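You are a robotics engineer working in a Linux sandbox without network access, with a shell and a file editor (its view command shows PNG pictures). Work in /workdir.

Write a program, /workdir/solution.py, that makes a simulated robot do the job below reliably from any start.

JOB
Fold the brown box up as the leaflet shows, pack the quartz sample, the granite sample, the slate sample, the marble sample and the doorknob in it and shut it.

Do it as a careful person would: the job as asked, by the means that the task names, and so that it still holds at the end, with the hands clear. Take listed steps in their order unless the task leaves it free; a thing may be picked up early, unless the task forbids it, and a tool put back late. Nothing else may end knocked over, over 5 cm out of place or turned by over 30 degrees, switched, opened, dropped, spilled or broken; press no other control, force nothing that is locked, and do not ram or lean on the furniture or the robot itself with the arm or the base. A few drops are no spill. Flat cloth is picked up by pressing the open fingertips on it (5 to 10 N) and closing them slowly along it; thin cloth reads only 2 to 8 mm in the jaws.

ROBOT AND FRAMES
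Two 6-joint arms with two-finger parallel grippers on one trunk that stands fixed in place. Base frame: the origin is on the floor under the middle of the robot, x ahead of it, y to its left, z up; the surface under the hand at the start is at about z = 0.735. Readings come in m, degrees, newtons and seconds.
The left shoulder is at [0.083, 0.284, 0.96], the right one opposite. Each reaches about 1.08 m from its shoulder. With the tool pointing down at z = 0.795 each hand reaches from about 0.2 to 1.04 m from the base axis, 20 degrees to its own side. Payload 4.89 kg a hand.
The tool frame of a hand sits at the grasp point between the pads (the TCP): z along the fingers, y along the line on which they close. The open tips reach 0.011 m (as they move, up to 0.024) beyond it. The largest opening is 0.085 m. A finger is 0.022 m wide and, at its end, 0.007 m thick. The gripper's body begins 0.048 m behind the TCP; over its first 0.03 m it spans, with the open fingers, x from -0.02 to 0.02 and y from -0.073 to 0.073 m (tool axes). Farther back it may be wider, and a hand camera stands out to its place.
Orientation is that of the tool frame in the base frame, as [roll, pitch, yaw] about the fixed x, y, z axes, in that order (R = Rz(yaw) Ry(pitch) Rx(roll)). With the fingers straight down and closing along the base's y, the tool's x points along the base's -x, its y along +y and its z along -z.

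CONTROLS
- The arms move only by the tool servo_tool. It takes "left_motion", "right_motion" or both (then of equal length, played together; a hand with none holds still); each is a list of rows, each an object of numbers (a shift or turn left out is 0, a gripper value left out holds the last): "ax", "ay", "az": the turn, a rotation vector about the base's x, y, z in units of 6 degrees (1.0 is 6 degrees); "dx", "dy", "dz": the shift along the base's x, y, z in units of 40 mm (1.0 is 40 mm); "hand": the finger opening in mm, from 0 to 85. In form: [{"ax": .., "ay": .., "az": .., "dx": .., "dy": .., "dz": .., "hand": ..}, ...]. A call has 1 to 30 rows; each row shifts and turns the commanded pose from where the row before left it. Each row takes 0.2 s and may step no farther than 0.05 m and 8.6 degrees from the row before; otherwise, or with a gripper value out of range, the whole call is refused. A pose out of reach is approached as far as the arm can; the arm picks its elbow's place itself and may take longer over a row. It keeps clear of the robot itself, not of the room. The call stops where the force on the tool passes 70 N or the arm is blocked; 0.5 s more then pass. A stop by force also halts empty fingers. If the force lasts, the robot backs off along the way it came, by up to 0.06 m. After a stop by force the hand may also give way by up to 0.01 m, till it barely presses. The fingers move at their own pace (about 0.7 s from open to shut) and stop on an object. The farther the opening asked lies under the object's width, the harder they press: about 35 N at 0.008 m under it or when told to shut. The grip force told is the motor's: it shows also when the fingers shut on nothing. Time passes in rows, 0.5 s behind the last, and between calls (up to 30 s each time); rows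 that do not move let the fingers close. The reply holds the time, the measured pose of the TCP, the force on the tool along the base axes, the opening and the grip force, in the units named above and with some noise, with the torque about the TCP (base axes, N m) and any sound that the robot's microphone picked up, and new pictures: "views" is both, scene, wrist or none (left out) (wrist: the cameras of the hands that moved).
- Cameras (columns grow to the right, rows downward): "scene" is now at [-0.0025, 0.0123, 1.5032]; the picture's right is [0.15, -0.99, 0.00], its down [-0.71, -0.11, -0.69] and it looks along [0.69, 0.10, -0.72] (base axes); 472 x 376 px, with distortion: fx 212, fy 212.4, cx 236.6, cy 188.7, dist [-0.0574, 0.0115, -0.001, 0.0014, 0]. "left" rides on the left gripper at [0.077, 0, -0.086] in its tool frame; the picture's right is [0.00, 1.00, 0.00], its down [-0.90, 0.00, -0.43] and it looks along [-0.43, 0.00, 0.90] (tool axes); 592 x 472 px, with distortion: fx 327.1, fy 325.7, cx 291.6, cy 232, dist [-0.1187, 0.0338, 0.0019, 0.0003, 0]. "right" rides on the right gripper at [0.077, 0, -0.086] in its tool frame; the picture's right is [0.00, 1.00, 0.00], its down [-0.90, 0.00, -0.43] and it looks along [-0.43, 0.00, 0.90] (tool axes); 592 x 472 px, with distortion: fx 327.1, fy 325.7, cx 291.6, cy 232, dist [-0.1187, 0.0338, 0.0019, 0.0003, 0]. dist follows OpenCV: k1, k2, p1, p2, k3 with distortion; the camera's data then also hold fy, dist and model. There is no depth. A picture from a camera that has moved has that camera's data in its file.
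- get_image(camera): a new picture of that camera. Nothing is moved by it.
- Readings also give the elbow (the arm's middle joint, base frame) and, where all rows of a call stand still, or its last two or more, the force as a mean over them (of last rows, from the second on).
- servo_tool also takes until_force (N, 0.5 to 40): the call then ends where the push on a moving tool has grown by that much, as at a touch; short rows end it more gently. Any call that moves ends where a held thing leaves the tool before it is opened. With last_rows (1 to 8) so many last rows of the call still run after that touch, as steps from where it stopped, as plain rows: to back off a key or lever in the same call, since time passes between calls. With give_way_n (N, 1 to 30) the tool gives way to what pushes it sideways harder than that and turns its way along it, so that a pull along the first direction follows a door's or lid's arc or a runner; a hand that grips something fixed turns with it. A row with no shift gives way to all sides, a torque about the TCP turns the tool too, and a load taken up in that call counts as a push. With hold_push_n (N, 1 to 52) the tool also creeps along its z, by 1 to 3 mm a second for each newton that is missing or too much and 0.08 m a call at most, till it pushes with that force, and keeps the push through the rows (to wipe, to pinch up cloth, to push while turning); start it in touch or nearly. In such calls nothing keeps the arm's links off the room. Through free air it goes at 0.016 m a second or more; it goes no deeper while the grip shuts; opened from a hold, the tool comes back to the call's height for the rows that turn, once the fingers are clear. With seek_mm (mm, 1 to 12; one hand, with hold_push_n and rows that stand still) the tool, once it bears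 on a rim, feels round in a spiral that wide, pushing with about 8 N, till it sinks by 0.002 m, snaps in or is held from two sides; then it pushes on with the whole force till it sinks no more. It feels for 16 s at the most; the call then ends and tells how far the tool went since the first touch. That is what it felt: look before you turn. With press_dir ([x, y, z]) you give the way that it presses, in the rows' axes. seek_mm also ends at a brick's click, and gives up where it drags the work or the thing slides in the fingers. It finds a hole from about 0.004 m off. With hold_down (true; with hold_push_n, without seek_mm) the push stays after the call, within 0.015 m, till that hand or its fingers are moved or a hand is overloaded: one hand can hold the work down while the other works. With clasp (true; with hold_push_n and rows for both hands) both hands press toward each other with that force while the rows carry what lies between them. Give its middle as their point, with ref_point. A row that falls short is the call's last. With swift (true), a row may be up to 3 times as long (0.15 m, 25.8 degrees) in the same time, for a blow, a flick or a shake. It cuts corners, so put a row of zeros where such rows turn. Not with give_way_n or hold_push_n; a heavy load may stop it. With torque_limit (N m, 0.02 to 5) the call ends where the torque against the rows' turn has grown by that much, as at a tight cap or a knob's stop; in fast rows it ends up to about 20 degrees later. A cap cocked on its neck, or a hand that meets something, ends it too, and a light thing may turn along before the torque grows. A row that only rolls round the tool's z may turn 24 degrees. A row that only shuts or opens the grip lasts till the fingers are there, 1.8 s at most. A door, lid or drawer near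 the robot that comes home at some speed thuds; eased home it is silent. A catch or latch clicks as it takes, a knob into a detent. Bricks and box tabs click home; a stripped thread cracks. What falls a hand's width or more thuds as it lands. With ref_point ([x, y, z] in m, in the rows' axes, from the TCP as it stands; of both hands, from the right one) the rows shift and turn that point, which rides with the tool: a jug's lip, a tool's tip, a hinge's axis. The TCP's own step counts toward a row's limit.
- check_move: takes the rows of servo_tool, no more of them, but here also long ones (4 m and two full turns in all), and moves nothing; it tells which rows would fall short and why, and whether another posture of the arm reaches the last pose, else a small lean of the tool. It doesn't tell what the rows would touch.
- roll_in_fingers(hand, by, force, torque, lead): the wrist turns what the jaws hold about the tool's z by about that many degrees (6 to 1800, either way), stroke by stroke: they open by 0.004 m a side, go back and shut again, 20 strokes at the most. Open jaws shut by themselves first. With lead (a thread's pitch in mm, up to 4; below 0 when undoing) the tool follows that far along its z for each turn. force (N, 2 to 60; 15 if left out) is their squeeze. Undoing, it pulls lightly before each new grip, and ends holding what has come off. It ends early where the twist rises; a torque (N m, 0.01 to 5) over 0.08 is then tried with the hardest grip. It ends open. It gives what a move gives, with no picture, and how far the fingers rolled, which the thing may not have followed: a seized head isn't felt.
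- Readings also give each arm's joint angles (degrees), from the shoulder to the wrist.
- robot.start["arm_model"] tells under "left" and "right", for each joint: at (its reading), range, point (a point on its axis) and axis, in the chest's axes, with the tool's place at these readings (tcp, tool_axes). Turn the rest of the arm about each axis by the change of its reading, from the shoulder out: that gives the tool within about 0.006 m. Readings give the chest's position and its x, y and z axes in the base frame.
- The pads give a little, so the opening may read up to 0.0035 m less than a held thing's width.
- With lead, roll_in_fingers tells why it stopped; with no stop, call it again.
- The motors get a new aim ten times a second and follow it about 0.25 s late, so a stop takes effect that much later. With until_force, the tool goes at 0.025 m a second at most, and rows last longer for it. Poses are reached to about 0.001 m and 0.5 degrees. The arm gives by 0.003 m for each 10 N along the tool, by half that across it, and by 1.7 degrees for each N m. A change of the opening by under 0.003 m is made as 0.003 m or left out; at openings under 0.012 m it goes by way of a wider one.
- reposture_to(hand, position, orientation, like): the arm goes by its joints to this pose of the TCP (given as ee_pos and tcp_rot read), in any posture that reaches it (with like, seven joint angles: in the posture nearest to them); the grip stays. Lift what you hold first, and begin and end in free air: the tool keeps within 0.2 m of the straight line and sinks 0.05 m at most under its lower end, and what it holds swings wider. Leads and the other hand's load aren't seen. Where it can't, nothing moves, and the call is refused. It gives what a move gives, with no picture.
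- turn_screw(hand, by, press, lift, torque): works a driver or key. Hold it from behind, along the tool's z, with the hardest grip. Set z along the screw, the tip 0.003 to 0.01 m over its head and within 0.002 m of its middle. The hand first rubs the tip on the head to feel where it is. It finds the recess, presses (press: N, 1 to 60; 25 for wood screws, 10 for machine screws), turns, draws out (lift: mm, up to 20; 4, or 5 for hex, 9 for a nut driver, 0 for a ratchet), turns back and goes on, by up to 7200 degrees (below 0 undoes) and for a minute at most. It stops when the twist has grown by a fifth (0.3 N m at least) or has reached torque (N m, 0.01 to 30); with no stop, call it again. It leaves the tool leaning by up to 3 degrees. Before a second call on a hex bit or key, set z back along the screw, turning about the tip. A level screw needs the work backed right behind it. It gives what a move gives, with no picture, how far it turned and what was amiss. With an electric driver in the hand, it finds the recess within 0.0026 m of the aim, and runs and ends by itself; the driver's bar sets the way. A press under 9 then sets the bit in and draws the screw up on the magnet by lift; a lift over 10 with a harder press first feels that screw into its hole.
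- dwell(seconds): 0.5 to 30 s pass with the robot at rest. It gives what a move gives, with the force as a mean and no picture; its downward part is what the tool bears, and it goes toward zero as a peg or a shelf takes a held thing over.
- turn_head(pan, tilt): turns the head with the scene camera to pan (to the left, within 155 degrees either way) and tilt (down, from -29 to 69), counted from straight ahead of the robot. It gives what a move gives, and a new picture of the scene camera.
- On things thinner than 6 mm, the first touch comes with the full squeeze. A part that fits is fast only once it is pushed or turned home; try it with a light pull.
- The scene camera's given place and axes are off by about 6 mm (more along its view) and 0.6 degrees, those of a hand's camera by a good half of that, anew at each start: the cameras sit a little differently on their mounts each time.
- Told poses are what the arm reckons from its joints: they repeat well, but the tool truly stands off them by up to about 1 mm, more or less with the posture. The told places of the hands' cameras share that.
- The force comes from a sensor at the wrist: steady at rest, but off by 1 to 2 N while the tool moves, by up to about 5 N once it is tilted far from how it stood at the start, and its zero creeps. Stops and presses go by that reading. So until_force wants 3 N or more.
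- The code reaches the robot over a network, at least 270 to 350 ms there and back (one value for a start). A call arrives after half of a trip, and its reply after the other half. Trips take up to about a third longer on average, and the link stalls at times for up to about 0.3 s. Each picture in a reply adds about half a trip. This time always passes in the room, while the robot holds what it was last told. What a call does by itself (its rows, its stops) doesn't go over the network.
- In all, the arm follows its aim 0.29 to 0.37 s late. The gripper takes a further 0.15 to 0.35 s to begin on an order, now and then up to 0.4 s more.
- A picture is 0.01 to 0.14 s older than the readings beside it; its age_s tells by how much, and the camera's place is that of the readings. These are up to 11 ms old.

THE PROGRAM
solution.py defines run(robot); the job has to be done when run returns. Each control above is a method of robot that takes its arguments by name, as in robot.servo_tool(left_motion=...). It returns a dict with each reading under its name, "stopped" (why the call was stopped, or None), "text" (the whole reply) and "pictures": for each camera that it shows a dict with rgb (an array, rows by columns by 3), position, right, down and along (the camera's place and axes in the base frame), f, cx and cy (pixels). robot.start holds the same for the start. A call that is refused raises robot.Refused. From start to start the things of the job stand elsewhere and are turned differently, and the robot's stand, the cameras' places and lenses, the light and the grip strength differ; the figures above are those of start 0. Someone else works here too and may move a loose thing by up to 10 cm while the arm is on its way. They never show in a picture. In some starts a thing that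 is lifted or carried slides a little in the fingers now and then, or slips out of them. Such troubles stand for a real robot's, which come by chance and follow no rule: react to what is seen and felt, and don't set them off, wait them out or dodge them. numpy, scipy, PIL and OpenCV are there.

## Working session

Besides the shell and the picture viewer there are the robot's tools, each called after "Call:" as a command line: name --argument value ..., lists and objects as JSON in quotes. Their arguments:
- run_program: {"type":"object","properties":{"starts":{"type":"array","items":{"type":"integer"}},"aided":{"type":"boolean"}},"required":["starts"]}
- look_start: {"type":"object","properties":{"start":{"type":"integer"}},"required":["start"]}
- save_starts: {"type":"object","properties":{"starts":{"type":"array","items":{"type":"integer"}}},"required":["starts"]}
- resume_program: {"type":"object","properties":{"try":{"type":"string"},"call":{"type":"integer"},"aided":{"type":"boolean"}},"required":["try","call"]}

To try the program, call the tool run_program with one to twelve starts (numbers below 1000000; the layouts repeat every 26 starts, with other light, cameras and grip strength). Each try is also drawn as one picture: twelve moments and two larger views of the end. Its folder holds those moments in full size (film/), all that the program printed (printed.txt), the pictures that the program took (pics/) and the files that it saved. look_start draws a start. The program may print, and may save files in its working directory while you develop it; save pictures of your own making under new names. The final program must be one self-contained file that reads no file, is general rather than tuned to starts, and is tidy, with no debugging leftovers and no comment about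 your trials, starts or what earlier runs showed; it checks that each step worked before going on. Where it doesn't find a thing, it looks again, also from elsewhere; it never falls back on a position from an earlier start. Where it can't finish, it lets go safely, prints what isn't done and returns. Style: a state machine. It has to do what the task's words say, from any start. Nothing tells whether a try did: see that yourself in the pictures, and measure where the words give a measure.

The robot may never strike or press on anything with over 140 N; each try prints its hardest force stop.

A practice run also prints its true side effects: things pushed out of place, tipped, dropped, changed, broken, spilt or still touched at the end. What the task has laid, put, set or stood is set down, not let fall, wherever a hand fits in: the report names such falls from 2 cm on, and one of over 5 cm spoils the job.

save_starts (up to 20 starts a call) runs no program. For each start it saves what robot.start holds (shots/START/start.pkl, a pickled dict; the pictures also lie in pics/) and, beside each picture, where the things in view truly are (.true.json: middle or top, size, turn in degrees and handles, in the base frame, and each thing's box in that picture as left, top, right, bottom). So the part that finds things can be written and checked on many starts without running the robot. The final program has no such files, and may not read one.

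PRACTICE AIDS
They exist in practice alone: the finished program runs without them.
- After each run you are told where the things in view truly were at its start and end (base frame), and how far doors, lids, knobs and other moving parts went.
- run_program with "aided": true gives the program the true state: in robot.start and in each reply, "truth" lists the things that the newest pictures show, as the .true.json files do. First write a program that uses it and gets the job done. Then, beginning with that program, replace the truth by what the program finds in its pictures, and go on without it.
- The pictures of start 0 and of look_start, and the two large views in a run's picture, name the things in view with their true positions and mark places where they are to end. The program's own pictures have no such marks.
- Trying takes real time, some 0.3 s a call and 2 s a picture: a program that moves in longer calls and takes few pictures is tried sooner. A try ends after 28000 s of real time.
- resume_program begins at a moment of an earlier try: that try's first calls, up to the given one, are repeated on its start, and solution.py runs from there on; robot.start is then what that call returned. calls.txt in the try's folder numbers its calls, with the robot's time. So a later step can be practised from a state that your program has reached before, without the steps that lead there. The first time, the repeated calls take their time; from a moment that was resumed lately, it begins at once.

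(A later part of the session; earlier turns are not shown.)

```bash
cd /workdir && sed -n 1,300p dev/src/c_vision.py
```

```text
# ------------------------------------------------------------------ seeing lines

SLANTS = np.arange(0, 180, 15)
BROWN, BLUE = -0.22, -0.73      # limits of a colour's warmth, counted from that of card and wood


def tints(rgb, floor):
    """Log brightness, redness and yellowness."""
    red, green, blue = np.moveaxis(np.log(rgb + floor), -1, 0)
    return np.dstack([green, red - green, green - blue])


def bell(slant, length, width):
    """A filter that smooths along a line of this slant, and each tap's distance from that line."""
    row, column = np.mgrid[-10:11, -10:11]
    along, across = column * cos(slant) + row * sin(slant), row * cos(slant) - column * sin(slant)
    weights = np.exp(-((along / length) ** 2 + (across / width) ** 2) / 2)
    return weights / weights.sum(), across


def beside(image, slant, distance):
    return [np.roll(image, (round(way * cos(slant)), round(-way * sin(slant))), (0, 1)) for way in (-distance, distance)]


def sharp_steps(image, slant):
    """The height of the colour step across a line of this slant; soft slopes, such as shadows, count little."""
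    weights = np.multiply(*bell(slant, 3.5, 1))
    steps = np.linalg.norm(cv2.filter2D(image, -1, weights / weights[weights > 0].sum()), axis=-1)
    return np.maximum(steps - np.minimum(*beside(steps, slant, 3.4)), 0)


def dashed_lines(image, slant):
    """How strongly a narrow line of this slant is dashed, as the cut edge of corrugated card is."""
    ripple = np.abs(cv2.filter2D(image, -1, bell(slant, 0.8, 0.8)[0] - bell(slant, 3, 0.8)[0]))
    ripple = cv2.filter2D(ripple, -1, bell(slant, 5, 0.9)[0])
    return np.maximum(ripple - np.maximum(*beside(ripple, slant, 4.5)), 0)


def clear_of_gripper(shape, opening):
    """The part of a hand camera's picture that its own fingers do not hide."""
    mask, inner = np.pad(np.ones(np.subtract(shape, 2), np.uint8), 1), 1.3 * opening
    top = 264 + inner / 7
    finger = np.array([(inner - 9, top), (inner + 42, top), (inner + 70, 330), (305, 430 - 0.7 * inner), (305, 480),
                       (-5, 480), (-5, 415), (inner - 32, 415), (inner - 20, 300)])
    for side in (-1, 1):
        cv2.fillPoly(mask, [(finger * (side, 1) + (shape[1] / 2 - 2, 0)).astype(np.int32)], 0)
    return mask > 0


class View:
    """A hand camera's picture. Its mount is the camera's error: a shift and a turn in its own axes."""

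    def __init__(self, hand, picture, opening, mount):
        self.hand = hand
        self.told = 1000 * np.array(picture['position']), np.transpose([picture[k] for k in ('right', 'down', 'along')])
        self.focus, self.centre = vec(picture['f'], picture['fy']), vec(picture['cx'], picture['cy'])
        self.distortion = picture['dist']
        self.remount(mount)
        rgb = picture['rgb']
        self.clear = clear_of_gripper(rgb.shape[:2], opening)
        self.colour = tints(cv2.GaussianBlur(rgb, (0, 0), 2), 4)
        self.colour -= np.median(self.colour[self.clear & (self.colour[..., 1:].sum(-1) > 0.3)], axis=0)
        self.warmth, self.greenness = self.colour[..., 2] + self.colour[..., 1], self.colour[..., 2] - self.colour[..., 1]
        brown = self.clear & ndimage.binary_erosion(self.warmth > BROWN, iterations=3)
        weighted = tints(rgb, 15) * np.float32([1, 3, 2])
        steps = np.array([sharp_steps(weighted, slant) for slant in SLANTS])
        faint = 0.025 + 1.5 * np.percentile(steps[:, brown], 80)
        self.outlines = Cue(self, steps, 2 * faint, self.clear)
        self.card_outlines = Cue(self, steps, faint, brown)
        self.dashes = Cue(self, np.array([dashed_lines(weighted[..., 0], slant) for slant in SLANTS]), 0.015, brown)

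    def remount(self, mount):
        position, axes = self.told
        self.position = position + axes @ mount[:3]
        self.axes = axes @ Rotation.from_rotvec(mount[3:], degrees=True).as_matrix()

    def project(self, points):
        local = (points - self.position) @ self.axes
        depth = np.maximum(local[..., 2], 20)
        x, y = local[..., 0] / depth, local[..., 1] / depth
        k1, k2, p1, p2, k3 = self.distortion
        square = x * x + y * y
        gain = 1 + square * (k1 + square * (k2 + square * k3)) + 2 * (p1 * y + p2 * x)
        return np.stack([x * gain + p2 * square, y * gain + p1 * square], axis=-1) * self.focus + self.centre

    def cells(self, pixels):
        rows, columns = self.clear.shape
        return (np.clip(pixels[..., 1] + 0.5, 0, rows - 1).astype(int),
                np.clip(pixels[..., 0] + 0.5, 0, columns - 1).astype(int))

    def at(self, image, points):
        """What a map of the picture holds at these points."""
        return image[self.cells(self.project(points))]


class Cue:
    """How strongly a view shows one kind of line at each slant and pixel. A model's edge is a pair of near points."""

    def __init__(self, view, strength, faint, mask):
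        self.view, self.strength, self.faint = weakref.proxy(view), strength, faint
        self.mask = ndimage.binary_erosion(mask, iterations=2)
        self.spread = {0: np.rint(255 * self.clarity(strength)).astype(np.uint8)}

    def lines(self, edges):
        """The pixel, direction and slant number of each edge."""
        ends = self.view.project(edges)
        direction = ends[..., 1, :] - ends[..., 0, :]
        slant = np.rint(np.arctan2(direction[..., 1], direction[..., 0]) / np.pi * len(SLANTS)).astype(int)
        return ends[..., 0, :] + direction / 2, direction, slant % len(SLANTS)

    def shares(self, edges):
        """Edges that fall on one another in the picture share one vote."""
        pixels = self.lines(edges)[0]
        return 1 / np.maximum(KDTree(pixels).query_ball_point(pixels, 5, return_length=True), 1)

    def clarity(self, strength):
        return strength / (strength + self.faint)

    def support(self, edges, slack=1):
        """From -0.5 to 0.5: whether the picture shows each edge within slack pixels; 0 where it cannot tell."""
        if slack not in self.spread:
            kernel = np.ones((2 * slack + 1,) * 2, np.uint8)
            self.spread[slack] = np.array([cv2.dilate(layer, kernel) for layer in self.spread[0]])
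        pixels, _, slant = self.lines(edges)
        rows, columns = self.view.cells(pixels)
        return (self.spread[slack][slant, rows, columns] / 255 - 0.5) * self.mask[rows, columns]

    def nearest(self, edges, reach):
        """For each edge: the pixel of the line that the picture shows nearby, its normal and its weight."""
        pixels, direction, slant = self.lines(edges)
        normal = direction[:, ::-1] * (-1, 1) / (np.linalg.norm(direction, axis=1, keepdims=True) + 1e-6)
        offsets = np.arange(-reach - 1, reach + 1.1, 0.5)
        probes = pixels[:, None] + offsets[:, None] * normal[:, None]
        profile = ndimage.map_coordinates(
            self.strength, [slant[:, None] + 0 * offsets, probes[..., 1], probes[..., 0]], order=1)
        before, here, after = profile[:, :-4], profile[:, 2:-2], profile[:, 4:]
        merit = self.clarity(here) * (here > before) * (here >= after) * np.exp(-(offsets[2:-2] / reach) ** 2)
        best = np.arange(len(edges)), merit.argmax(axis=1)
        bend = np.minimum(before[best] - 2 * here[best] + after[best], -1e-6)
        offset = offsets[2:-2][best[1]] + np.clip((before[best] - after[best]) / (2 * bend), -0.5, 0.5)
        weight = self.clarity(here[best]) ** 2 * (merit[best] > 0) * self.mask[self.view.cells(pixels)]
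        return pixels + offset[:, None] * normal, normal, weight * self.shares(edges)


def grid(*ranges):
    return np.stack(np.meshgrid(*ranges, indexing='ij'), axis=-1).reshape(-1, len(ranges))


def around(reach, step):
    return np.arange(-np.ceil(reach / step), np.ceil(reach / step) + 1) * step


def edges_along(corners, spacing):
    """Edges spread over the sides of a polygon."""
    edges = []
    for start, end in zip(np.array(corners, float), np.roll(corners, -1, axis=0)):
        length = np.linalg.norm(end - start)
        count = round(length / spacing)
        edges += [start + (end - start) * ((k + 0.5) / count + vec(-1, 1) / length)[:, None] for k in range(count)]
    return np.array(edges)


def laid_at(points, frames):
    """The points of a shape in the base frame, for each of many frames."""
    frames = np.reshape(frames, (-1,) + (1,) * (points.ndim - 1) + (3,))
    c, s, (u, v, z) = cos(frames[..., 2]), sin(frames[..., 2]), np.moveaxis(points, -1, 0)
    return np.stack([frames[..., 0] + c * u - s * v, frames[..., 1] + s * u + c * v, TABLE_Z + z + 0 * c], axis=-1)


def laid(shape, frame):
    """A shape is a list of cues, each with the edges that it should show."""
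    return [(cue, frame.to_base(edges)) for cue, edges in shape]


def votes(shape, slack=1):
    return np.concatenate([cue.support(edges, slack) * cue.shares(edges) for cue, edges in shape])


def fit_of(shape):
    """The mean support of those edges that can be judged, lessened if they are few."""
    judged = sum((cue.support(edges) != 0) @ cue.shares(edges) for cue, edges in shape)
    return votes(shape).sum() / max(judged, 20)


def search(shape, guess, reach, swing, step):
    """The frame within reach and swing of a guess at which a shape is best borne out, from coarse to fine."""
    view, outline = shape[0][0].view, shape[0][1]
    pivot = outline.mean(axis=(0, 1)) * (1, 1, 0)
    middle, radius = guess.to_base(pivot), np.sqrt(2 * np.mean((outline - pivot)[..., :2] ** 2))
    steps, scale = vec(step, step, np.degrees(step / radius)), view.focus[0] / np.linalg.norm(view.position - middle)
    frames = vec(*middle[:2], guess.yaw) + grid(around(reach, step), around(reach, step), around(swing, steps[2]))
    parts = [(cue, edges - pivot, cue.shares(guess.to_base(edges))) for cue, edges in shape]
    while True:
        skip, slack = 1 + len(outline) * len(frames) // 3000000, round(0.55 * steps[0] * scale)
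        scores = [sum(cue.support(laid_at(edges[::skip], some), slack) @ shares[::skip] for cue, edges, shares in parts)
                  for some in np.array_split(frames, 1 + len(frames) // 300)]
        frames = frames[np.argsort(-np.concatenate(scores))[:30]]
        if steps[0] < 1:
            x, y, yaw = frames[0]
            return Frame(*(vec(x, y, 0) - turned(Z, yaw) @ pivot)[:2], yaw)
        steps /= 2
        frames = np.unique((frames[:, None] + grid(*[(-1, 0, 1)] * 3) * steps).reshape(-1, 3).round(4), axis=0)


def adjust(shape_for, guess, expected, leeway):
    """Least squares: the numbers for which shape_for(numbers), in the base frame, lies on the pictures' lines."""
    def pixels(numbers):
        return np.concatenate([cue.lines(edges)[0] for cue, edges in shape_for(numbers)])

    numbers, stiffness = np.array(guess, float), np.asarray(leeway, float) ** -2
    for reach in (3, 3, 2, 2, 2):
        found = [cue.nearest(edges, reach) for cue, edges in shape_for(numbers)]
        targets, normals, weights = map(np.concatenate, zip(*found))
        here = pixels(numbers)
        misses = np.sum((targets - here) * normals, axis=1)
        slopes = np.array([np.sum((pixels(numbers + 0.1 * unit) - here) * normals, axis=1) / 0.1
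                           for unit in np.eye(len(numbers))])
        weighted = slopes * weights / (1 + (2.5 * misses / reach) ** 2)
        numbers += np.linalg.solve(weighted @ slopes.T + np.diag(stiffness),
                                   weighted @ misses + stiffness * (expected - numbers))
    return numbers


# ------------------------------------------------------------------ seeing the box

SLOTS = [[(s * u, v) for u, v in ((23.5, -78), (60, -78), (60, -73.5), (23.5, -73.5))] for s in (-1, 1)]
NUMBER = {name: number for number, name in enumerate(PANELS)}


def lineage(name):
    return [name] + lineage(PANELS[name].parent) if name else []


class BoxModel:
    """The edges of both faces of each panel and the dashed middle of its cut edges, and which of them can be seen."""

    CORNER, FINENESS = vec(-130, -190), 3

    def __init__(self):
        self.pattern = np.full((520 * self.FINENESS, 260 * self.FINENESS), -1, np.int8)
        outlines = [(NUMBER[name], panel.outline) for name, panel in PANELS.items()]
        for number, outline in outlines + [(-1, slot) for slot in SLOTS]:
            cv2.fillPoly(self.pattern, [np.rint((outline - self.CORNER) * self.FINENESS).astype(np.int32)], number)
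        parts = [(number, edges_along([(u, v, z) for u, v in outline], 6))
                 for number, outline in outlines + [(NUMBER['base'], slot) for slot in SLOTS] for z in (0, 1.5, CARD)]
        flat = np.concatenate([edges for _, edges in parts])
        owner = np.concatenate([[number] * len(edges) for number, edges in parts])
        middle, along = flat.mean(axis=1), (flat[:, 1] - flat[:, 0]) / 2
        neighbours = np.array([self.panel_at(middle + side * np.cross(along, Z)) for side in (-1, 1)])
        crease = np.where(neighbours.min(axis=0) >= 0, neighbours.max(axis=0), -1)
        inner_corner, dashed = (crease >= 0) & (middle[:, 2] == CARD), middle[:, 2] == 1.5
        flat[inner_corner] += np.array([vec(*panel.out, 0) for panel in PANELS.values()])[owner[inner_corner], None] * 1.6
        keep = np.where(dashed, (crease < 0) & (np.abs(along[:, 1]) > 0.7), ~inner_corner | (crease == owner))
        self.flat, self.owner, self.crease, self.dashed = flat[keep], owner[keep], crease[keep], dashed[keep]

    def panel_at(self, points):
        cells = np.clip(np.rint((points[..., :2] - self.CORNER) * self.FINENESS), 0,
                        np.subtract(self.pattern.shape[::-1], 1)).astype(int)
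        return self.pattern[cells[..., 1], cells[..., 0]]

    def posed(self, angles):
        """Each panel's turn and shift, and all edges in the box frame."""
        turns, shifts = map(np.array, zip(*[placing(name, angles) for name in PANELS]))
        return turns, shifts, self.flat @ turns[self.owner].transpose(0, 2, 1) + shifts[self.owner, None]

    def in_sight(self, view, panels, frame, angles):
        """For each cue, the numbers of those edges of the panels that it should show."""
        turns, shifts, edges = self.posed(angles)
        folded = np.array([abs(angles[name]) > 25 for name in PANELS] + [True])
        chosen = np.flatnonzero(np.isin(self.owner, [NUMBER[name] for name in panels]) & folded[self.crease])
        starts = (edges[chosen].mean(axis=1) - shifts[:, None]) @ turns
        rays = (frame.from_base(view.position) - shifts[:, None]) @ turns - starts
        rays /= np.linalg.norm(rays, axis=-1, keepdims=True)
        hidden = self.dashed[chosen] & (np.abs(rays[self.owner[chosen], np.arange(len(chosen)), 2]) > 0.75)
        for face in (0, CARD):
            way = (face - starts[..., 2]) / (rays[..., 2] + 1e-9)
            met = self.panel_at(starts + way[..., None] * rays) == np.arange(len(PANELS))[:, None]
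            hidden |= np.any(met & (way > 0.5), axis=0)
        chosen = chosen[~hidden]
        return [(view.card_outlines, chosen[~self.dashed[chosen]]), (view.dashes, chosen[self.dashed[chosen]])]

    def shape(self, sight, angles):
        edges = self.posed(angles)[2]
        return [(cue, edges[chosen]) for cue, chosen in sight if len(chosen)]


# ------------------------------------------------------------------ seeing the things

BOARD = 8.0
SURE_FIT, LIKELY_FIT, LEAST_FIT = 0.15, 0.1, 0.05
Solid = namedtuple('Solid', 'kind length width middle top foot')
Thing = namedtuple('Thing', 'solid frame floor fit look')


def block(kind, size, pitch=0, roll=0, lift=0):
    """A block that rests on its lowest corner: the height of its middle and the corners of its top and foot."""
    turn, half = turned(Y, pitch) @ turned(X, roll), np.divide(size, 2)
    middle = lift + np.abs(turn[2]) @ half
    return Solid(kind, *size[:2], middle,
```

```bash
cd /workdir && sed -n 300,550p dev/src/c_vision.py
```

```text
    return Solid(kind, *size[:2], middle,
                 *[half * [(1, -1, z), (1, 1, z), (-1, 1, z), (-1, -1, z)] @ turn.T + middle * Z for z in (1, -1)])


def upright_knob(lift=0):
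    rim = np.array([(15.5 * cos(angle), 15.5 * sin(angle), lift) for angle in range(0, 360, 15)])
    return Solid('knob', 32, 32, lift + 10, rim + 21 * Z, rim)


FLAT, ON_EDGE = (56, 36, 20), (56, 20, 36)
UPRIGHT = (block('sample', FLAT), upright_knob())
TOPPLED = (*[block('sample', FLAT, lift=lift) for lift in (20, 49)],
           *[block('sample', ON_EDGE, lift=lift) for lift in (0, 20)], upright_knob(lift=20))
LEANING = (*[block('sample', FLAT, pitch=pitch) for pitch in (12, 24, 36)],
           *[block('sample', FLAT, roll=roll, lift=lift) for roll, lift in ((15, 0), (35, 0), (35, 20))],
           *[block('sample', ON_EDGE, roll=25, lift=lift) for lift in (0, 20)])

# What is to be packed: each thing's kind, and the brightness and greenness that tell it from the others.
THINGS = {'quartz sample': ('sample', (0.7, 0)), 'granite sample': ('sample', (-0.7, 0)),
          'slate sample': ('sample', (0.1, 0)), 'marble sample': ('sample', (0.2, 0.25)), 'doorknob': ('knob', (0, 0.4))}


def tinted_like(view, solid, points):
    """Whether the picture has the colour of brass, or of stone, at these points."""
    warmth, clear = view.at(view.warmth, points), view.at(view.clear, points)
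    if solid.kind == 'knob':
        return clear & (warmth > BROWN) & (view.at(view.greenness, points) > 0.24)
    return clear & (warmth < BROWN) & (warmth > BLUE - 0.08)


def fit_solid(view, solid, spot):
    """The thing that lies about this spot, on the blue board or on something brown."""
    top, foot = edges_along(solid.top, 4), edges_along(solid.foot, 4)
    swing = 0 if solid.length == solid.width else 180 if np.ptp(solid.top[:, 2]) > 1 else 90
    frame = search([(view.outlines, top + BOARD / 2 * Z)], Frame(*spot, 0), 8, swing, 4)
    outward, sight = np.cross(top[:, 1] - top[:, 0], Z) / 2, frame.from_base(view.position) - foot[:, 0]
    facing = np.sum(outward * sight, axis=1) / sight[:, 2]
    ground = np.median(view.at(view.warmth, frame.to_base(foot[:, 0] + 5 * outward + BOARD / 2 * Z)[facing > -0.2]))
    floor = BOARD if ground < BROWN - 0.2 else CARD / 2
    top, foot = top + floor * Z, foot + floor * Z
    shape = [(view.outlines, np.r_[top, foot[facing > 0.3]])]
    frame = search(shape, frame, 4, 0, 2)
    frame = Frame(*adjust(lambda numbers: laid(shape, Frame(*numbers)), frame, frame, (3, 3, 3)))
    support, side = view.outlines.support(frame.to_base(top)), np.rint(np.arctan2(*outward.T[:2]) / np.pi * 2) % 4
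    middle = top.mean(axis=(0, 1))
    face = frame.to_base(np.concatenate([middle + share * (top[:, 0] - middle) for share in (0.3, 0.6, 0.85)]))
    fit = (support.mean() + min(support[side == k].mean() for k in range(4))) / 2
    fit -= max(0, 0.7 - tinted_like(view, solid, face).mean())
    if floor == BOARD:
        fit -= 2 * max(0, 0.1 + ground - np.median(view.at(view.warmth, face)))
    look = np.percentile(view.at(view.colour[..., 0], face), 10), np.median(view.at(view.greenness, face))
    return Thing(solid, frame, floor, fit, vec(*look))


def apart(thing, spot):
    return np.hypot(*np.subtract(thing.frame[:2], spot[:2]))


def distinct(found):
    """The surest things first, and of those that overlap only the surest."""
    kept = []
    for thing in sorted(found, key=lambda thing: -thing.fit):
        if all(apart(thing, other.frame) > 32 for other in kept):
            kept.append(thing)
    return kept


def fit_solids(view, solids, spots):
    """Fits each solid at each spot that has its colour."""
    for solid in solids:
        tops = np.c_[spots, np.full(len(spots), TABLE_Z + solid.top[:, 2].mean() + BOARD / 2)]
        tinted = tinted_like(view, solid, tops[:, None] + grid((-6, 0, 6), (-6, 0, 6), (0,))).mean(axis=1)
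        yield from (fit_solid(view, solid, spot) for spot in spots[tinted > 0.8])


def named(found, names):
    """Gives the surest of the things found the names that suit their kinds and looks best."""
    things = {}
    for kind in ('sample', 'knob'):
        alike = [name for name in names if THINGS[name][0] == kind]
        best = [thing for thing in found if thing.solid.kind == kind][:len(alike)]
        costs = [[np.sum(((thing.look - THINGS[name][1]) * (1, 3)) ** 2) for name in alike] for thing in best]
        pairs = optimize.linear_sum_assignment(np.reshape(costs, (len(best), len(alike))))
        things.update({alike[column]: best[row] for row, column in zip(*pairs)})
    return things


Snag = namedtuple('Snag', 'end depth tip handle')


class Eyes:
    """What is known of the cameras' mounts, the table's edge, the box's place and its panels' angles."""

    MOUNT_LEEWAY = (3, 3, 5, 0.35, 0.35, 0.35)
    GOOD_FIT = 0.15
    TABLE_THICKNESS = 27.0

    def __init__(self):
        self.box = BoxModel()
        self.edge, self.frame, self.fit, self.angles = None, None, 0, dict.fromkeys(PANELS, 0.0)
        self.mounts, self.falls = {hand: np.zeros(6) for hand in HANDS}, []

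    def shape(self, view, panels, frame, angles):
        return self.box.shape(self.box.in_sight(view, panels, frame, angles), angles)

    def scan(self, view, name, panels, frame, angles):
        """The angle of a panel at which the box's edges are best borne out."""
        def score(angle, slack):
            shape = self.shape(view, panels, frame, {**angles, name: angle})
            return votes(laid(shape, frame), slack).sum() - abs(angle - angles[name]) / 80

        step = min(4, 150 / reach_of(name))
        rough = sorted(np.arange(-70 if name.endswith(' ear') else 0, 135, step), key=lambda angle: -score(angle, 2))[:5]
        fine = np.unique(np.add.outer(rough, around(step / 2, step / 4)).round(3))
        return max(fine, key=lambda angle: score(angle, 0))

    def locate(self, shape):
        """Where a shape lies: near where it was, unless it fits clearly better farther off."""
        near, far = search(shape, self.frame, 9, 3, 3), search(shape, self.frame, 120, 45, 8)
        return far if votes(laid(shape, far)).sum() > votes(laid(shape, near)).sum() + 3 else near

    def measure(self, view, names, panels, case):
        """Searches for the box, then for the named panels' angles; returns how well all that fits, too."""
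        def placed_without(unknown):
            return [panel for panel in panels if not set(lineage(panel)) & set(unknown)]

        def shape_for(numbers):
            return laid(self.box.shape(sight, {**angles, **dict(zip(names, numbers[3:]))}), Frame(*numbers[:3]))

        angles = {**self.angles, **case}
        frame = self.locate(self.shape(view, placed_without(names), self.frame, angles))
        for done, name in enumerate(names, 1):
            angles[name] = self.scan(view, name, placed_without(names[done:]), frame, angles)
        sight = self.box.in_sight(view, panels, frame, angles)
        guess = vec(*frame, *[angles[name] for name in names])
        numbers = adjust(shape_for, guess, guess, [3, 3, 1] + [3] * len(names))
        return fit_of(shape_for(numbers)), Frame(*numbers[:3]), {**angles, **dict(zip(names, numbers[3:]))}

    def track(self, view, names, panels, cases, least_fit):
        """Measures the box's place and the named panels' angles. Each case is a guess at how other panels stand."""
        self.fit, frame, angles = max((self.measure(view, names, panels, case) for case in cases),
                                      key=lambda result: result[0])
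        if self.fit > least_fit:
            self.frame = frame
            self.angles.update(angles)
        return self.fit > least_fit

    def find_blank(self, view):
        """Finds the flat box anywhere on the robot's left."""
        guess = self.frame or Frame(760, 190, 0)
        return self.calibrate([view], search(self.shape(view, PANELS, guess, self.angles), guess, 220, 50, 10))

    def calibrate(self, views, frame):
        """Fits the box's place and the cameras' mounts to views of the box, which lies about at frame."""
        def shape_for(numbers):
            for view in views:
                view.remount(numbers[3:].reshape(2, 6)[HANDS.index(view.hand)])
            return laid(sum(shapes, []), Frame(*numbers[:3]))

        def pixels(shape):
            return np.concatenate([cue.lines(edges)[0] for cue, edges in shape]).ravel()

        def misses(numbers):
            return np.r_[(pixels(shape_for(numbers)) - seen) / 10, (numbers - expected) / leeway]

        def best_match(view, shape):
            """The shape's pixels where it matches best, with the camera a little nearer or farther."""
            matches = []
            for depth in around(10, 5):
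                view.remount(vec(0, 0, depth, 0, 0, 0))
                placed = laid(shape, search(shape, frame, 16, 3, 4))
                matches.append((votes(placed).sum(), pixels(placed)))
            return max(matches, key=lambda match: match[0])[1]

        shapes = [self.shape(view, PANELS, frame, self.angles) for view in views]
        seen = np.concatenate([best_match(view, shape) for view, shape in zip(views, shapes)])
        expected, leeway = vec(*frame, *np.zeros(12)), vec(10, 10, 3, *self.MOUNT_LEEWAY * 2)
        numbers = optimize.least_squares(misses, expected, x_scale=leeway, max_nfev=5).x
        for _ in range(2):
            numbers = adjust(shape_for, numbers, expected, leeway)
        self.fit = min(fit_of([part]) for part in shape_for(numbers) if part[0] is part[0].view.card_outlines)
        if self.fit > self.GOOD_FIT:
            self.frame, self.mounts = Frame(*numbers[:3]), dict(zip(HANDS, numbers[3:].reshape(2, 6)))
        return self.fit > self.GOOD_FIT

    def find_edge(self, view):
        """Finds the x of the table's near edge: a long line beyond which the picture is redder."""
        camera = view.position
        xs = self.edge + around(35, 1.0) if self.edge else camera[0] + np.arange(-80.0, 300)
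        points = grid(xs, camera[1] + around(330, 4), (TABLE_Z,)).reshape(len(xs), -1, 3)
        on_box = ndimage.binary_dilation(self.box.panel_at(self.frame.from_base(points)) >= 0, np.ones((9, 5)))
        bare = view.at(view.clear & (view.warmth > BROWN - 0.3), points) & ~on_box
        bare = ndimage.binary_erosion(bare, np.ones((17, 1)))
        redness = ndimage.uniform_filter1d(view.at(view.colour[..., 1], points), 8, axis=0)
        step = np.clip(np.roll(redness, -6, axis=0) - np.roll(redness, 6, axis=0), -0.05, 0.08) / 0.08
        line = view.outlines.support(points[:, :, None] + np.outer((-1, 1), Y), 0) + 0.5
        merit = np.prod([(part * bare).sum(axis=1) / np.maximum(bare.sum(axis=1), 25) for part in (step, line)], axis=0)
        if merit.max() > 0.12:
            seen = xs[merit.argmax()]
            self.edge = seen + max(0, seen - camera[0]) * self.TABLE_THICKNESS / (camera[2] - TABLE_Z)
        return merit.max() > 0.12

    def cloth_on_blank(self, view):
        """Where blue cloth reaches onto the flat box's far edge: at the lid's end (1) and at the tray's (-1)."""
        points = grid(np.arange(30, 200, 2), np.arange(0, 350, 2), (CARD,)).reshape(85, -1, 3)
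        u, v = points[..., 0], points[..., 1]
        blue = ndimage.binary_opening(view.at(view.clear & (view.warmth < BLUE), self.frame.to_base(points)))
        card = ndimage.binary_dilation(self.box.panel_at(points) >= 0)
        depth = 2 * (ndimage.distance_transform_edt(card) - ndimage.distance_transform_edt(~card))
        snags = []
        for end in (1, -1):
            touching = blue & (depth > -5) & (end * (v - 135) > 0)
            if touching.sum() > 5:
                deepest = depth[touching].max()
                tip = points[touching & (depth > deepest - 3)].mean(axis=0)
                across = v[blue & (np.abs(u - tip[0] - 28) < 3) & (np.abs(v - tip[1]) < 75)]
                border = end * np.max(end * across, initial=end * tip[1])
                snags.append(Snag(end, deepest, tip, vec(tip[0] + 36, border - end * 25, 0)))
        return snags

    def solids(self, view, spots, least_fit, scatter=np.inf):
        """All samples and knobs that lie about any of these spots. Within scatter of a fall they may lie anyhow."""
        found = [thing for thing in fit_solids(view, UPRIGHT, spots) if thing.fit > least_fit]
        spots = spots[[any(np.hypot(*(spot - fall)) < scatter for fall in self.falls) for spot in spots]]
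        for solids, doubt in ((TOPPLED, 0.03), (LEANING, 0.06)):
            plain = [thing for thing in found if thing.fit > 0.25]
            spots = spots[[all(apart(thing, spot) > 20 for thing in plain) for spot in spots]]
            found += [thing._replace(fit=thing.fit - doubt) for thing in fit_solids(view, solids, spots)
                      if thing.fit - doubt > SURE_FIT]
        return distinct(found)

    def things(self, view):
        """The samples and knobs that the view shows outside the box."""
        spots = grid(self.edge + np.arange(6, 350, 12), view.position[1] + around(250, 12))
        outside = np.abs(self.frame.from_base(np.c_[spots, np.zeros(len(spots))])[:, :2]).max(axis=1) > 72
        return self.solids(view, spots[outside], LIKELY_FIT, scatter=90)

    def contents(self, view):
        return self.solids(view, self.frame.to_base(grid(around(60, 12), around(60, 12), (0,)))[:, :2], SURE_FIT)

    def closer(self, view, thing):
        """The thing as a close view shows it, or None if it is no longer there."""
        found = self.solids(view, thing.frame[:2] + grid(around(20, 10), around(20, 10)), LEAST_FIT)
        return next((near for near in found if near.solid.kind == thing.solid.kind and apart(near, thing.frame) < 25),
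                    None)
```

```bash
cd /workdir && cat dev/x6.py && cat dev/c4.py && cat dev/shim.py && cat dev/build.py && ls runs | tail -30
```

```text
KEY = {0.204: 'a', 0.2925: 'b', 0.1821: 'c', 0.3631: 'a', 0.3112: 'b', 0.2666: 'c', 0.2303: 'd', 0.3071: 'e'}
def survey(self):
    D.state = 'survey'
    for spot in (None, (700, 220), (620, 120)):
        view = self.view('left', spot and self.over_table(*spot, 330, lean=3))
        if self.eyes.find_blank(view) and self.eyes.find_edge(view): break
    self.hands.frame = self.eyes.frame; self.goal_y = self.eyes.frame.y
    return 'place_blank'
Job.survey = survey
def at_cloth(hands, tip, opening=0):
    return Pose(tip, leaning(back=np.interp(hands.frame.to_base(tip)[0], (960, 1110), (16, 38)), yaw=np.interp(tip[1], (20, 80), (-30, -10))), opening)
def free_blank(self):
    D.state = 'free_blank'; hands = self.hands
    plan = KEY[round(hands.robot.start['left_ee_pos'][1], 4)]; tr('PLAN', plan)
    def overview():
        v = self.view('left', OVER_BLANK)
        if self.eyes.find_blank(v): hands.frame = self.eyes.frame
        return self.eyes.cloth_on_blank(v)
    def draw(handle, opening, corners, back, most=20, hold=(-15, -20), w=0):
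        above = at_cloth(hands, handle, opening)
        hands.go('left', at_height(above, 70))
        self.hold('right', Pose(vec(*hold, 9), leaning(back=36, yaw=65), w), newtons=50)
        hands.go('left', at_height(above, 35), rest=2); unloaded = hands.force('left')
        hands.go('left', at_height(above, 3), touch=5); hands.gather('left')
        tip, force = hands.pose('left').tip, 0
        for corner in corners:
            while (way := np.linalg.norm(corner - tip)) > 1:
                tip = tip + (corner - tip) * min(1, (18 if force < 0.35 * most else 9) / way)
                hands.go('left', at_cloth(hands, tip), step=6, rest=1)
                last, force = force, np.linalg.norm(hands.force('left') - unloaded)
                if force > most and force > last - 1: break
        hands.go('left', at_cloth(hands, back), step=12); hands.grip('left', 60)
        hands.go('left', at_height(hands.pose('left'), 110), step=25)
        self.let_go()
    snags = {s.end: s for s in self.snags}
    with self.attempt():
        if plan in 'abc':
            h = snags[-1].handle + vec(8, 0, 0); u = h[0]
            if plan == 'a': draw(h, 62, [vec(u + 4, 40, 13), vec(u + 17, 5, 13), vec(u + 60, 15, 15)], vec(u + 40, 70, 20))
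            if plan == 'b': draw(h, 62, [vec(u - 22, 45, 15), vec(u - 15, 5, 15), vec(u + 25, 0, 13), vec(u + 60, 15, 15)], vec(u + 40, 70, 20))
            if plan == 'c': draw(h - vec(6, 8, 0), 50, [vec(u + 20, 45, 11), vec(u + 55, 10, 11)], vec(u + 40, 70, 20))
        else:
            s = snags[1]
            if plan == 'd': draw(s.handle, 62, [vec(62, 285, 14), vec(64, 335, 14), vec(100, 350, 14), vec(150, 335, 14)], s.handle + vec(s.depth, 5, 20), most=25, hold=(-25, 20), w=85)
            if plan == 'e': draw(vec(92, 250, 0), 56, [vec(92 + 51, 250 + 115, 16)], s.handle + vec(s.depth, 5, 20), most=30, hold=(-25, 20), w=85)
    overview()
    with self.attempt(): self.drag_box(-105, Frame(*hands.frame.to_base(-30 * X)[:2], hands.frame.yaw))
    overview()
    raise Stop
Job.free_blank = free_blank
import sys; sys.path.insert(0,'/workdir/dev')
from rect import *
ims=[]
for spec in sys.argv[1:]:
    run,idx=spec.split(':')
    rs=[r for r in records(run) if r['kind']=='cloth_on_blank']
    for i in map(int,idx.split(',')):
        if i>=len(rs): continue
        r=rs[i]
        e=S.Eyes(); e.mounts=r['pre']['mounts']; v=mkview(r['views'][0],e); e.frame=S.Frame(*r['frame'])
        k=2.6; U,V=np.meshgrid(np.arange(50,200,1/k),np.arange(300,30,-1/k))
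        P=v.project(e.frame.to_base(np.c_[U.ravel(),V.ravel(),np.full(U.size,3)])).reshape(*U.shape,2).astype(np.float32)
        im=cv2.remap((255*np.clip(v.rgb/255.*1.3,0,1)**.75).astype(np.uint8),P[...,0],P[...,1],cv2.INTER_CUBIC); px=lambda a,b:(int((a-50)*k),int((300-b)*k))
        for p in S.PANELS.values(): cv2.polylines(im,[np.array([px(*q) for q in p.outline])],True,(255,255,255),1)
        ims.append(label(im,f"{run}:{r['n']}"))
montage(ims,4)


# ================= DEV SHIM (never in the final program) =================
import pickle, io, copy, time
from PIL import Image
TRUE_NAME = {'near side': 'left side', 'far side': 'right side', 'near front ear': 'left front ear', 'far front ear': 'right front ear',
             'near back ear': 'left back ear', 'far back ear': 'right back ear', 'near wing': 'left lid wing', 'far wing': 'right lid wing',
             'flap': 'lid flap', **{k: k for k in ('front wall', 'wall top', 'inner wall', 'back wall', 'lid')}}
SHORT = dict(zip(TRUE_NAME, 'ns fs nfe ffe nbe fbe nw fw fl F T I B lid'.split()))
PIVOT = {'back wall': (0, 81.6), 'front wall': (0, -81.6), 'near side': (-76.5, 0), 'far side': (76.5, 0), 'lid': (0, 129.7), 'flap': (0, 282.8),
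         'near wing': (-72, 206.4), 'far wing': (72, 206.4)}
class D: truth = {}; new = {}; ang = {}; state = ''; n = 0; job = None; trace = None; log = None; last = None
def note(reply):
    if 'truth' in reply:
        D.new = {t['name']: t for t in reply['truth']}; D.truth.update(D.new)
        for k, v in TRUE_NAME.items():
            if 'brown box ' + v in D.new: D.ang[k] = D.new['brown box ' + v]['now']
def true_frame(lid_only=False):
    A, B = [], []
    for k, p in PIVOT.items():
        t = D.new.get('brown box ' + TRUE_NAME[k])
        on_lid = k in ('lid', 'flap', 'near wing', 'far wing')
        if t is None or (lid_only and not on_lid and k != 'back wall'): continue
        if not lid_only and on_lid and (abs(D.ang.get('back wall', 0)) > 2 or abs(D.ang.get('lid', 0)) > 2): continue
        A.append(p); B.append(np.array(t['pivot'][:2]) * 1000)
    if not lid_only and 'brown box' in D.new: A.append((0, 0)); B.append(np.array(D.new['brown box']['centre'][:2]) * 1000)
    if len(A) < 2: return None
    A, B = np.array(A, float), np.array(B); a, b = A - A.mean(0), B - B.mean(0)
    yaw = np.degrees(np.arctan2((a[:, 0] * b[:, 1] - a[:, 1] * b[:, 0]).sum(), (a * b).sum()))
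    c = B.mean(0) - turned(Z, yaw)[:2, :2] @ A.mean(0)
    return Frame(c[0], c[1], yaw)
def angs(names=None): return ' '.join(f"{SHORT[k]}={D.new['brown box ' + v]['now']:.0f}" for k, v in TRUE_NAME.items() if 'brown box ' + v in D.new and (k in names if names else abs(D.new['brown box ' + v]['now']) > 3))
def tr(*a):
    if D.trace is None: D.trace = open('trace.txt', 'w')
    print(*a, file=D.trace, flush=True)
def rec(kind, views, **k):
    if FAKE: return
    if D.log is None: D.log = open('log.pkl', 'wb')
    pickle.dump(dict(kind=kind, state=D.state, n=D.n, views=[v.raw for v in views], truth=D.new, all_truth=dict(D.truth), ang=dict(D.ang), **k), D.log); D.log.flush()
_call = Hands.call
def call(self, control, **a):
    r = _call(self, control, **a); D.n += 1; note(r); D.last = r
    extra = [l.replace('the held thing left the tool; the commanded pose is now the measured one','LEFT')[:200] for l in r['text'].split('\n') if l and not l.startswith(('clock', 'left_', 'right_', 'chest', 'head', 'truth', 'pictures', 'left joints', 'right joints'))]
    hs = [h for h in HANDS if h + '_motion' in a]; f = true_frame()
    with np.printoptions(suppress=True, precision=1):
        tr(f"#{D.n} t{r['clock']:.0f} {D.state} {control[:5]}", *[f"{h[0].upper()}{self.frame.from_base(self.tcp(h)[0] + finger_reach(self.opening(h)) * self.tcp(h)[1][:, 2])} f{self.force(h)} w{self.opening(h):.1f}{'g' * int(self.grips(h))}" for h in hs],
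           '|', angs(), '' if f is None else f"b{self.frame.from_base(vec(f.x, f.y, TABLE_Z))[:2]} {f.yaw - self.frame.yaw:.1f}", *extra)
    return r
Hands.call = call
class Cam:
    def __init__(self, robot): self.robot = robot
    def get_image(self, **k):
        r = self.robot.get_image(**k); D.n += 1; note(r); return r
_picture = Hands.picture
def picture(self, hand):
    robot, self.robot, n0 = self.robot, Cam(self.robot), D.n
    try: D.pic = self.robot.get_image(camera=hand)['pictures'][hand] if FAKE else _picture(self, hand)
    finally: self.robot = robot
    tr(f'#{D.n} picture x{D.n - n0} {hand} |', angs())
    return D.pic
Hands.picture = picture
_view = View.__init__
def view_init(self, hand, picture, opening, mount):
    if FAKE: return
    _view(self, hand, picture, opening, mount); r = D.job.hands.reply
    p = dict(picture); b = io.BytesIO(); Image.fromarray(np.rint(p['rgb']).astype(np.uint8)).save(b, 'PNG', compress_level=1); p['rgb'] = b.getvalue()
    self.raw = dict(hand=hand, picture=p, reply={k: v for k, v in r.items() if k not in ('pictures', 'truth', 'text', 'arm_model')}, truth=D.new)
View.__init__ = view_init
def plain(x):
    if isinstance(x, Thing): return dict(solid=[i for i, s in enumerate(UPRIGHT + TOPPLED + LEANING) if s is x.solid][0], frame=tuple(map(float, x.frame)), floor=x.floor, fit=float(x.fit), look=list(map(float, x.look)))
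    if isinstance(x, Snag): return tuple(x)
    if isinstance(x, dict): return {k: plain(v) for k, v in x.items()}
    if isinstance(x, list): return [plain(v) for v in x]
    if isinstance(x, View): return None
    return x
def show(t, name=''):
    c = [(np.hypot(*(1000 * np.array(v['centre'][:2]) - t.frame[:2])), k) for k, v in D.truth.items() if k in THINGS]
    err = f"{min(c)[1][:3]}{np.array(t.frame[:2]) - 1000 * np.array(D.truth[min(c)[1]]['centre'][:2])}" if c else ''
    return f"{name[:3]}:{np.array(t.frame)} s{plain(t)['solid']} z{t.floor:.0f} f{t.fit:.2f} {err};"
RealEyes = Eyes
def spy(kind):
    def f(self, *a):
        pre = dict(frame=self.frame and tuple(self.frame), angles=dict(self.angles), edge=self.edge, falls=list(self.falls), mounts=copy.deepcopy(self.mounts)); t0 = time.process_time()
        out = getattr(RealEyes, kind)(self, *a)
        if FAKE: return out
        tf = true_frame(kind == 'track' and a[2] is LID); views = a[0] if kind == 'calibrate' else [a[0]]
        rec(kind, views, pre=pre, args=[tuple(x) if isinstance(x, (dict, tuple)) and not isinstance(x, Thing) else plain(x) for x in a[1:]], frame=self.frame and tuple(self.frame), angles=dict(self.angles), true_frame=tf and tuple(tf), out=plain(out), fit=self.fit)
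        with np.printoptions(suppress=True, precision=1):
            if kind == 'things': txt = ' '.join(show(t) for t in out)
            elif kind == 'contents': txt = ' '.join(f"{self.frame.from_base(vec(*t.frame[:2], 0))[:2]} {wrapped(t.frame.yaw - self.frame.yaw, 180):.0f} s{plain(t)['solid']} f{t.fit:.2f};" for t in out)
            elif kind == 'closer': txt = out and show(out)
            elif kind == 'find_edge': txt = f'{out} {self.edge}'
            elif kind == 'cloth_on_blank': txt = f"{[f'{s.end} d{s.depth:.0f} {s.tip[:2]} {s.handle[:2]}' for s in out]} {[v['centre'] for k, v in D.new.items() if 'shirt' in k]}"
            else:
                tru = lambda k: f"{D.new['brown box ' + TRUE_NAME[k]]['now']:.0f}" if 'brown box ' + TRUE_NAME[k] in D.new else '?'
                txt = f"{out} f{self.fit:.2f} {self.frame and np.array(self.frame)} err{tf and self.frame and np.array(self.frame) - tf} " + (' '.join(f'{SHORT[k]} {self.angles[k]:.0f}/{tru(k)}' for k in a[1]) if kind == 'track' else '')
            tr('   EYES', kind, txt, f'cpu {time.process_time() - t0:.1f}')
        return out
    return f
Eyes = type('Eyes', (RealEyes,), {k: spy(k) for k in ('find_blank', 'find_edge', 'cloth_on_blank', 'calibrate', 'track', 'things', 'contents', 'closer')})
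class Stop(BaseException): pass
_print = print
def print(*a, **k):
    _print(*a, **k)
    if 'file' not in k and not FAKE: tr('PRINT', *a)
def wrap(name):
    f = getattr(Job, name)
    def g(self):
        D.state = name
        if name == STOP_AT: raise Stop
        if not FAKE:
            e = self.eyes
            tr(f'== {name} n={D.n} SNAP', repr(dict(state=name, holder=self.holder, edge=e.edge and float(e.edge), goal_y=self.goal_y and float(self.goal_y), depths={k: float(v) for k, v in self.snag_depths.items()}, frame=tuple(map(float, self.hands.frame)),
               angles={k: round(float(v), 1) for k, v in e.angles.items()}, things=plain(self.things), bent_to={k: float(v) for k, v in self.bent_to.items()}, visits=dict(self.visits), clicks=self.hands.clicks,
               told={k: float(v) for k, v in self.hands.told_opening.items()}, mounts={k: list(map(float, v)) for k, v in e.mounts.items()})))
        nxt = f(self)
        if VERBOSE: print(f"#{D.n} {name}->{nxt} t{self.hands.reply['clock']:.0f}", angs())
        return nxt
    setattr(Job, name, g)
for _n in Job.STEPS: wrap(_n)
USUAL = dict(pack=6, place_blank=2, fold_front_ears=2, fold_back_ears=2, fold_wings=2)
def run(robot):
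    note(robot.start)
    job = D.job = Job(robot)
    if SNAP:
        job.state = SNAP['state']; D.n = SNAP.get('n', 0); job.holder = SNAP['holder']; job.eyes.edge = SNAP['edge']; job.goal_y = SNAP['goal_y']; job.snag_depths = SNAP.get('depths', {}); job.hands.frame = job.eyes.frame = Frame(*SNAP['frame']); job.eyes.angles.update(SNAP['angles'])
        job.things = {k: Thing(UPRIGHT[k == 'doorknob'], Frame(*v['frame']), v['floor'], v['fit'], np.array(v['look'])) for k, v in SNAP['things'].items()}; job.bent_to = SNAP['bent_to']; job.visits.update(SNAP['visits']); job.visits[job.state] -= 1
        job.hands.told_opening.update(SNAP['told']); job.hands.clicks = SNAP.get('clicks', 0); job.eyes.mounts = {k: np.array(v) for k, v in SNAP['mounts'].items()}
    job.STEPS = {k: k for k in Job.STEPS}
    try: job.run()
    except Stop: pass
    print('END', f"t{job.hands.reply['clock']:.0f}", f'n{D.n}', angs(), {k: v for k, v in job.visits.items() if v > USUAL.get(k, 1)})
T0 = time.time()
_call2 = Hands.call
def call2(self, control, **a):
    if time.time() - T0 > WALL * 60 and D.state in ('free_blank', 'place_blank'): tr('WALL'); raise Stop
    return _call2(self, control, **a)
Hands.call = call2
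"""build.py [final] [truth=0/1] [stop=state] [verbose=1] [snap=RUN:n] [out=path]"""
import sys,glob,json,re,ast
o=dict(a.split('=',1) if '=' in a else (a,'1') for a in sys.argv[1:])
src=''.join(open(f).read() for f in sorted(glob.glob('/workdir/dev/src/*.py')))
if 'final' not in o:
    snap=None
    if 'snap' in o:
        r,n=o['snap'].split(':')
        for l in open(glob.glob(f'/workdir/runs/{r}*/trace.txt')[0]):
            if l.startswith('==') and f' n={n} ' in l: snap=eval(l.split('SNAP',1)[1]); snap['n']=int(n)
        assert snap
    src+=f"\n\nFAKE={int(o.get('fake',0))}; STOP_AT={o.get('stop')!r}; VERBOSE={int(o.get('verbose',0))}; WALL={int(o.get('wall',999))}; SNAP={snap!r}\n"+open('/workdir/dev/shim.py').read()
    if 'extra' in o: src+='\n'+open(o['extra']).read()
open(o.get('out','/workdir/solution.py'),'w').write(src)
046_start10
046_start17
046_start22
046_start24
046_start5
046_start6
047_start20
047_start23
047_start25
047_start36
047_start48
047_start50
047_start74
047_start76
049_start100
049_start102
049_start114
049_start126
049_start128
049_start152
049_start62
049_start88
051_start140
051_start154
051_start166
051_start178
051_start180
051_start192
051_start204
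051_start230
```

```bash
cd /workdir && ls dev/*.py | tr '\n' ' '; python3 dev/c4.py 051_start140:0,1 051_start178:0,1 051_start154:0,1 051_start204:0 051_start180:0 && grep -h "cloth_on_blank" runs/051_start{140,178,154}/trace.txt | cut -c1-220; grep -h "find_blank\|find_edge" runs/051_start{140,178,154}/trace.txt | cut -c1-150
```

```text
dev/build.py dev/c1.py dev/c2.py dev/c3.py dev/c4.py dev/c5.py dev/cl.py dev/clear.py dev/colours.py dev/e1.py dev/ed.py dev/etest.py dev/fake.py dev/fake_sol.py dev/geo.py dev/kin.py dev/lib.py dev/lib0.py dev/lib_exp_final.py dev/logs.py dev/mem.py dev/pics.py dev/q.py dev/q2.py dev/rect.py dev/replay.py dev/shim.py dev/summ.py dev/t2.py dev/t3.py dev/t4.py dev/t5.py dev/ttest.py dev/vis.py dev/vtest.py dev/x1.py dev/x2.py dev/x3.py dev/x4.py dev/x5.py dev/x6.py    EYES cloth_on_blank ['1 d30 [ 85.2 195. ] [121.2 201. ]', '-1 d30 [97.2 93.4] [133.2  87. ]'] [[1.066, 0.355, 0.768]] cpu 0.0
   EYES cloth_on_blank ['1 d36 [ 79.2 196. ] [115.2 223. ]', '-1 d32 [95.8 81.2] [131.8  77. ]'] [] cpu 0.0
   EYES cloth_on_blank ['1 d26 [ 89.2 196.6] [125.2 217. ]', '-1 d30 [98. 82.] [134.  81.]'] [] cpu 0.0
   EYES cloth_on_blank ['1 d44 [ 71.3 196.7] [107.3 213. ]', '-1 d36 [91.4 97.2] [127.4  93. ]'] [[1.016, 0.354, 0.768]] cpu 0.0
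   EYES cloth_on_blank ['1 d46 [ 69.2 197.6] [105.2 223. ]', '-1 d36 [91.2 96.8] [127.2  93. ]'] [] cpu 0.0
   EYES cloth_on_blank ['1 d42 [ 73.1 196. ] [109.1 227. ]', '-1 d36 [91.2 98.8] [127.2  93. ]'] [] cpu 0.0
   EYES cloth_on_blank ['1 d46 [ 68.4 228.6] [104.4 271. ]'] [] cpu 0.0
   EYES cloth_on_blank ['1 d28 [ 87.3 234.6] [123.3 283. ]', '-1 d2 [113. 133.] [149. 151.]'] [] cpu 0.0
   EYES cloth_on_blank ['1 d22 [ 81.5 249.5] [117.5 299. ]'] [] cpu 0.0
   EYES find_blank True f0.34 [865.3 226.8  -5.3] err[-3.7 -9.2  0.1]  cpu 1.6
   EYES find_edge True 643.3175918768376 cpu 0.0
   EYES find_blank True f0.36 [862.9 232.8  -5.6] err[-5.9 -3.2 -0.3]  cpu 1.1
   EYES find_edge False 643.3175918768376 cpu 0.0
   EYES find_blank True f0.35 [866.1 225.6 -10.8] err[-3.9 -3.2 -0.3]  cpu 1.2
   EYES find_blank True f0.35 [833.7 232.4 -11. ] err[-5.3 -2.2 -0.3]  cpu 1.3
   EYES find_blank True f0.39 [818.7 238.4 -11.5] err[ 3.6 -0.6 -0.1]  cpu 1.5
   EYES find_edge True 602.6419959693172 cpu 0.0
   EYES find_blank True f0.37 [817.  239.5 -11.4] err[2.  0.5 0. ]  cpu 1.2
   EYES find_edge False 602.6419959693172 cpu 0.0
   EYES find_blank True f0.35 [816.9 236.2 -13.8] err[ 2.5 -0.2  0.1]  cpu 1.3
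   EYES find_blank True f0.36 [784.  246.5 -12.7] err[ 2.2 -0.9 -0.1]  cpu 1.3
   EYES find_blank True f0.35 [701.8 203.  -30.7] err[ 4.1 -1.8 -0.1]  cpu 1.6
   EYES find_edge True 551.5511533123885 cpu 0.0
   EYES find_blank True f0.37 [701.3 202.  -30.7] err[ 3.5 -2.8 -0.1]  cpu 1.3
   EYES find_edge True 555.5511533123885 cpu 0.0
   EYES find_blank True f0.35 [704.2 196.3 -35.2] err[ 3.  -5.1  0.1]  cpu 1.4
   EYES find_blank True f0.36 [677.5 218.  -35.2] err[ 3.5 -2.8 -0.1]  cpu 1.4
```

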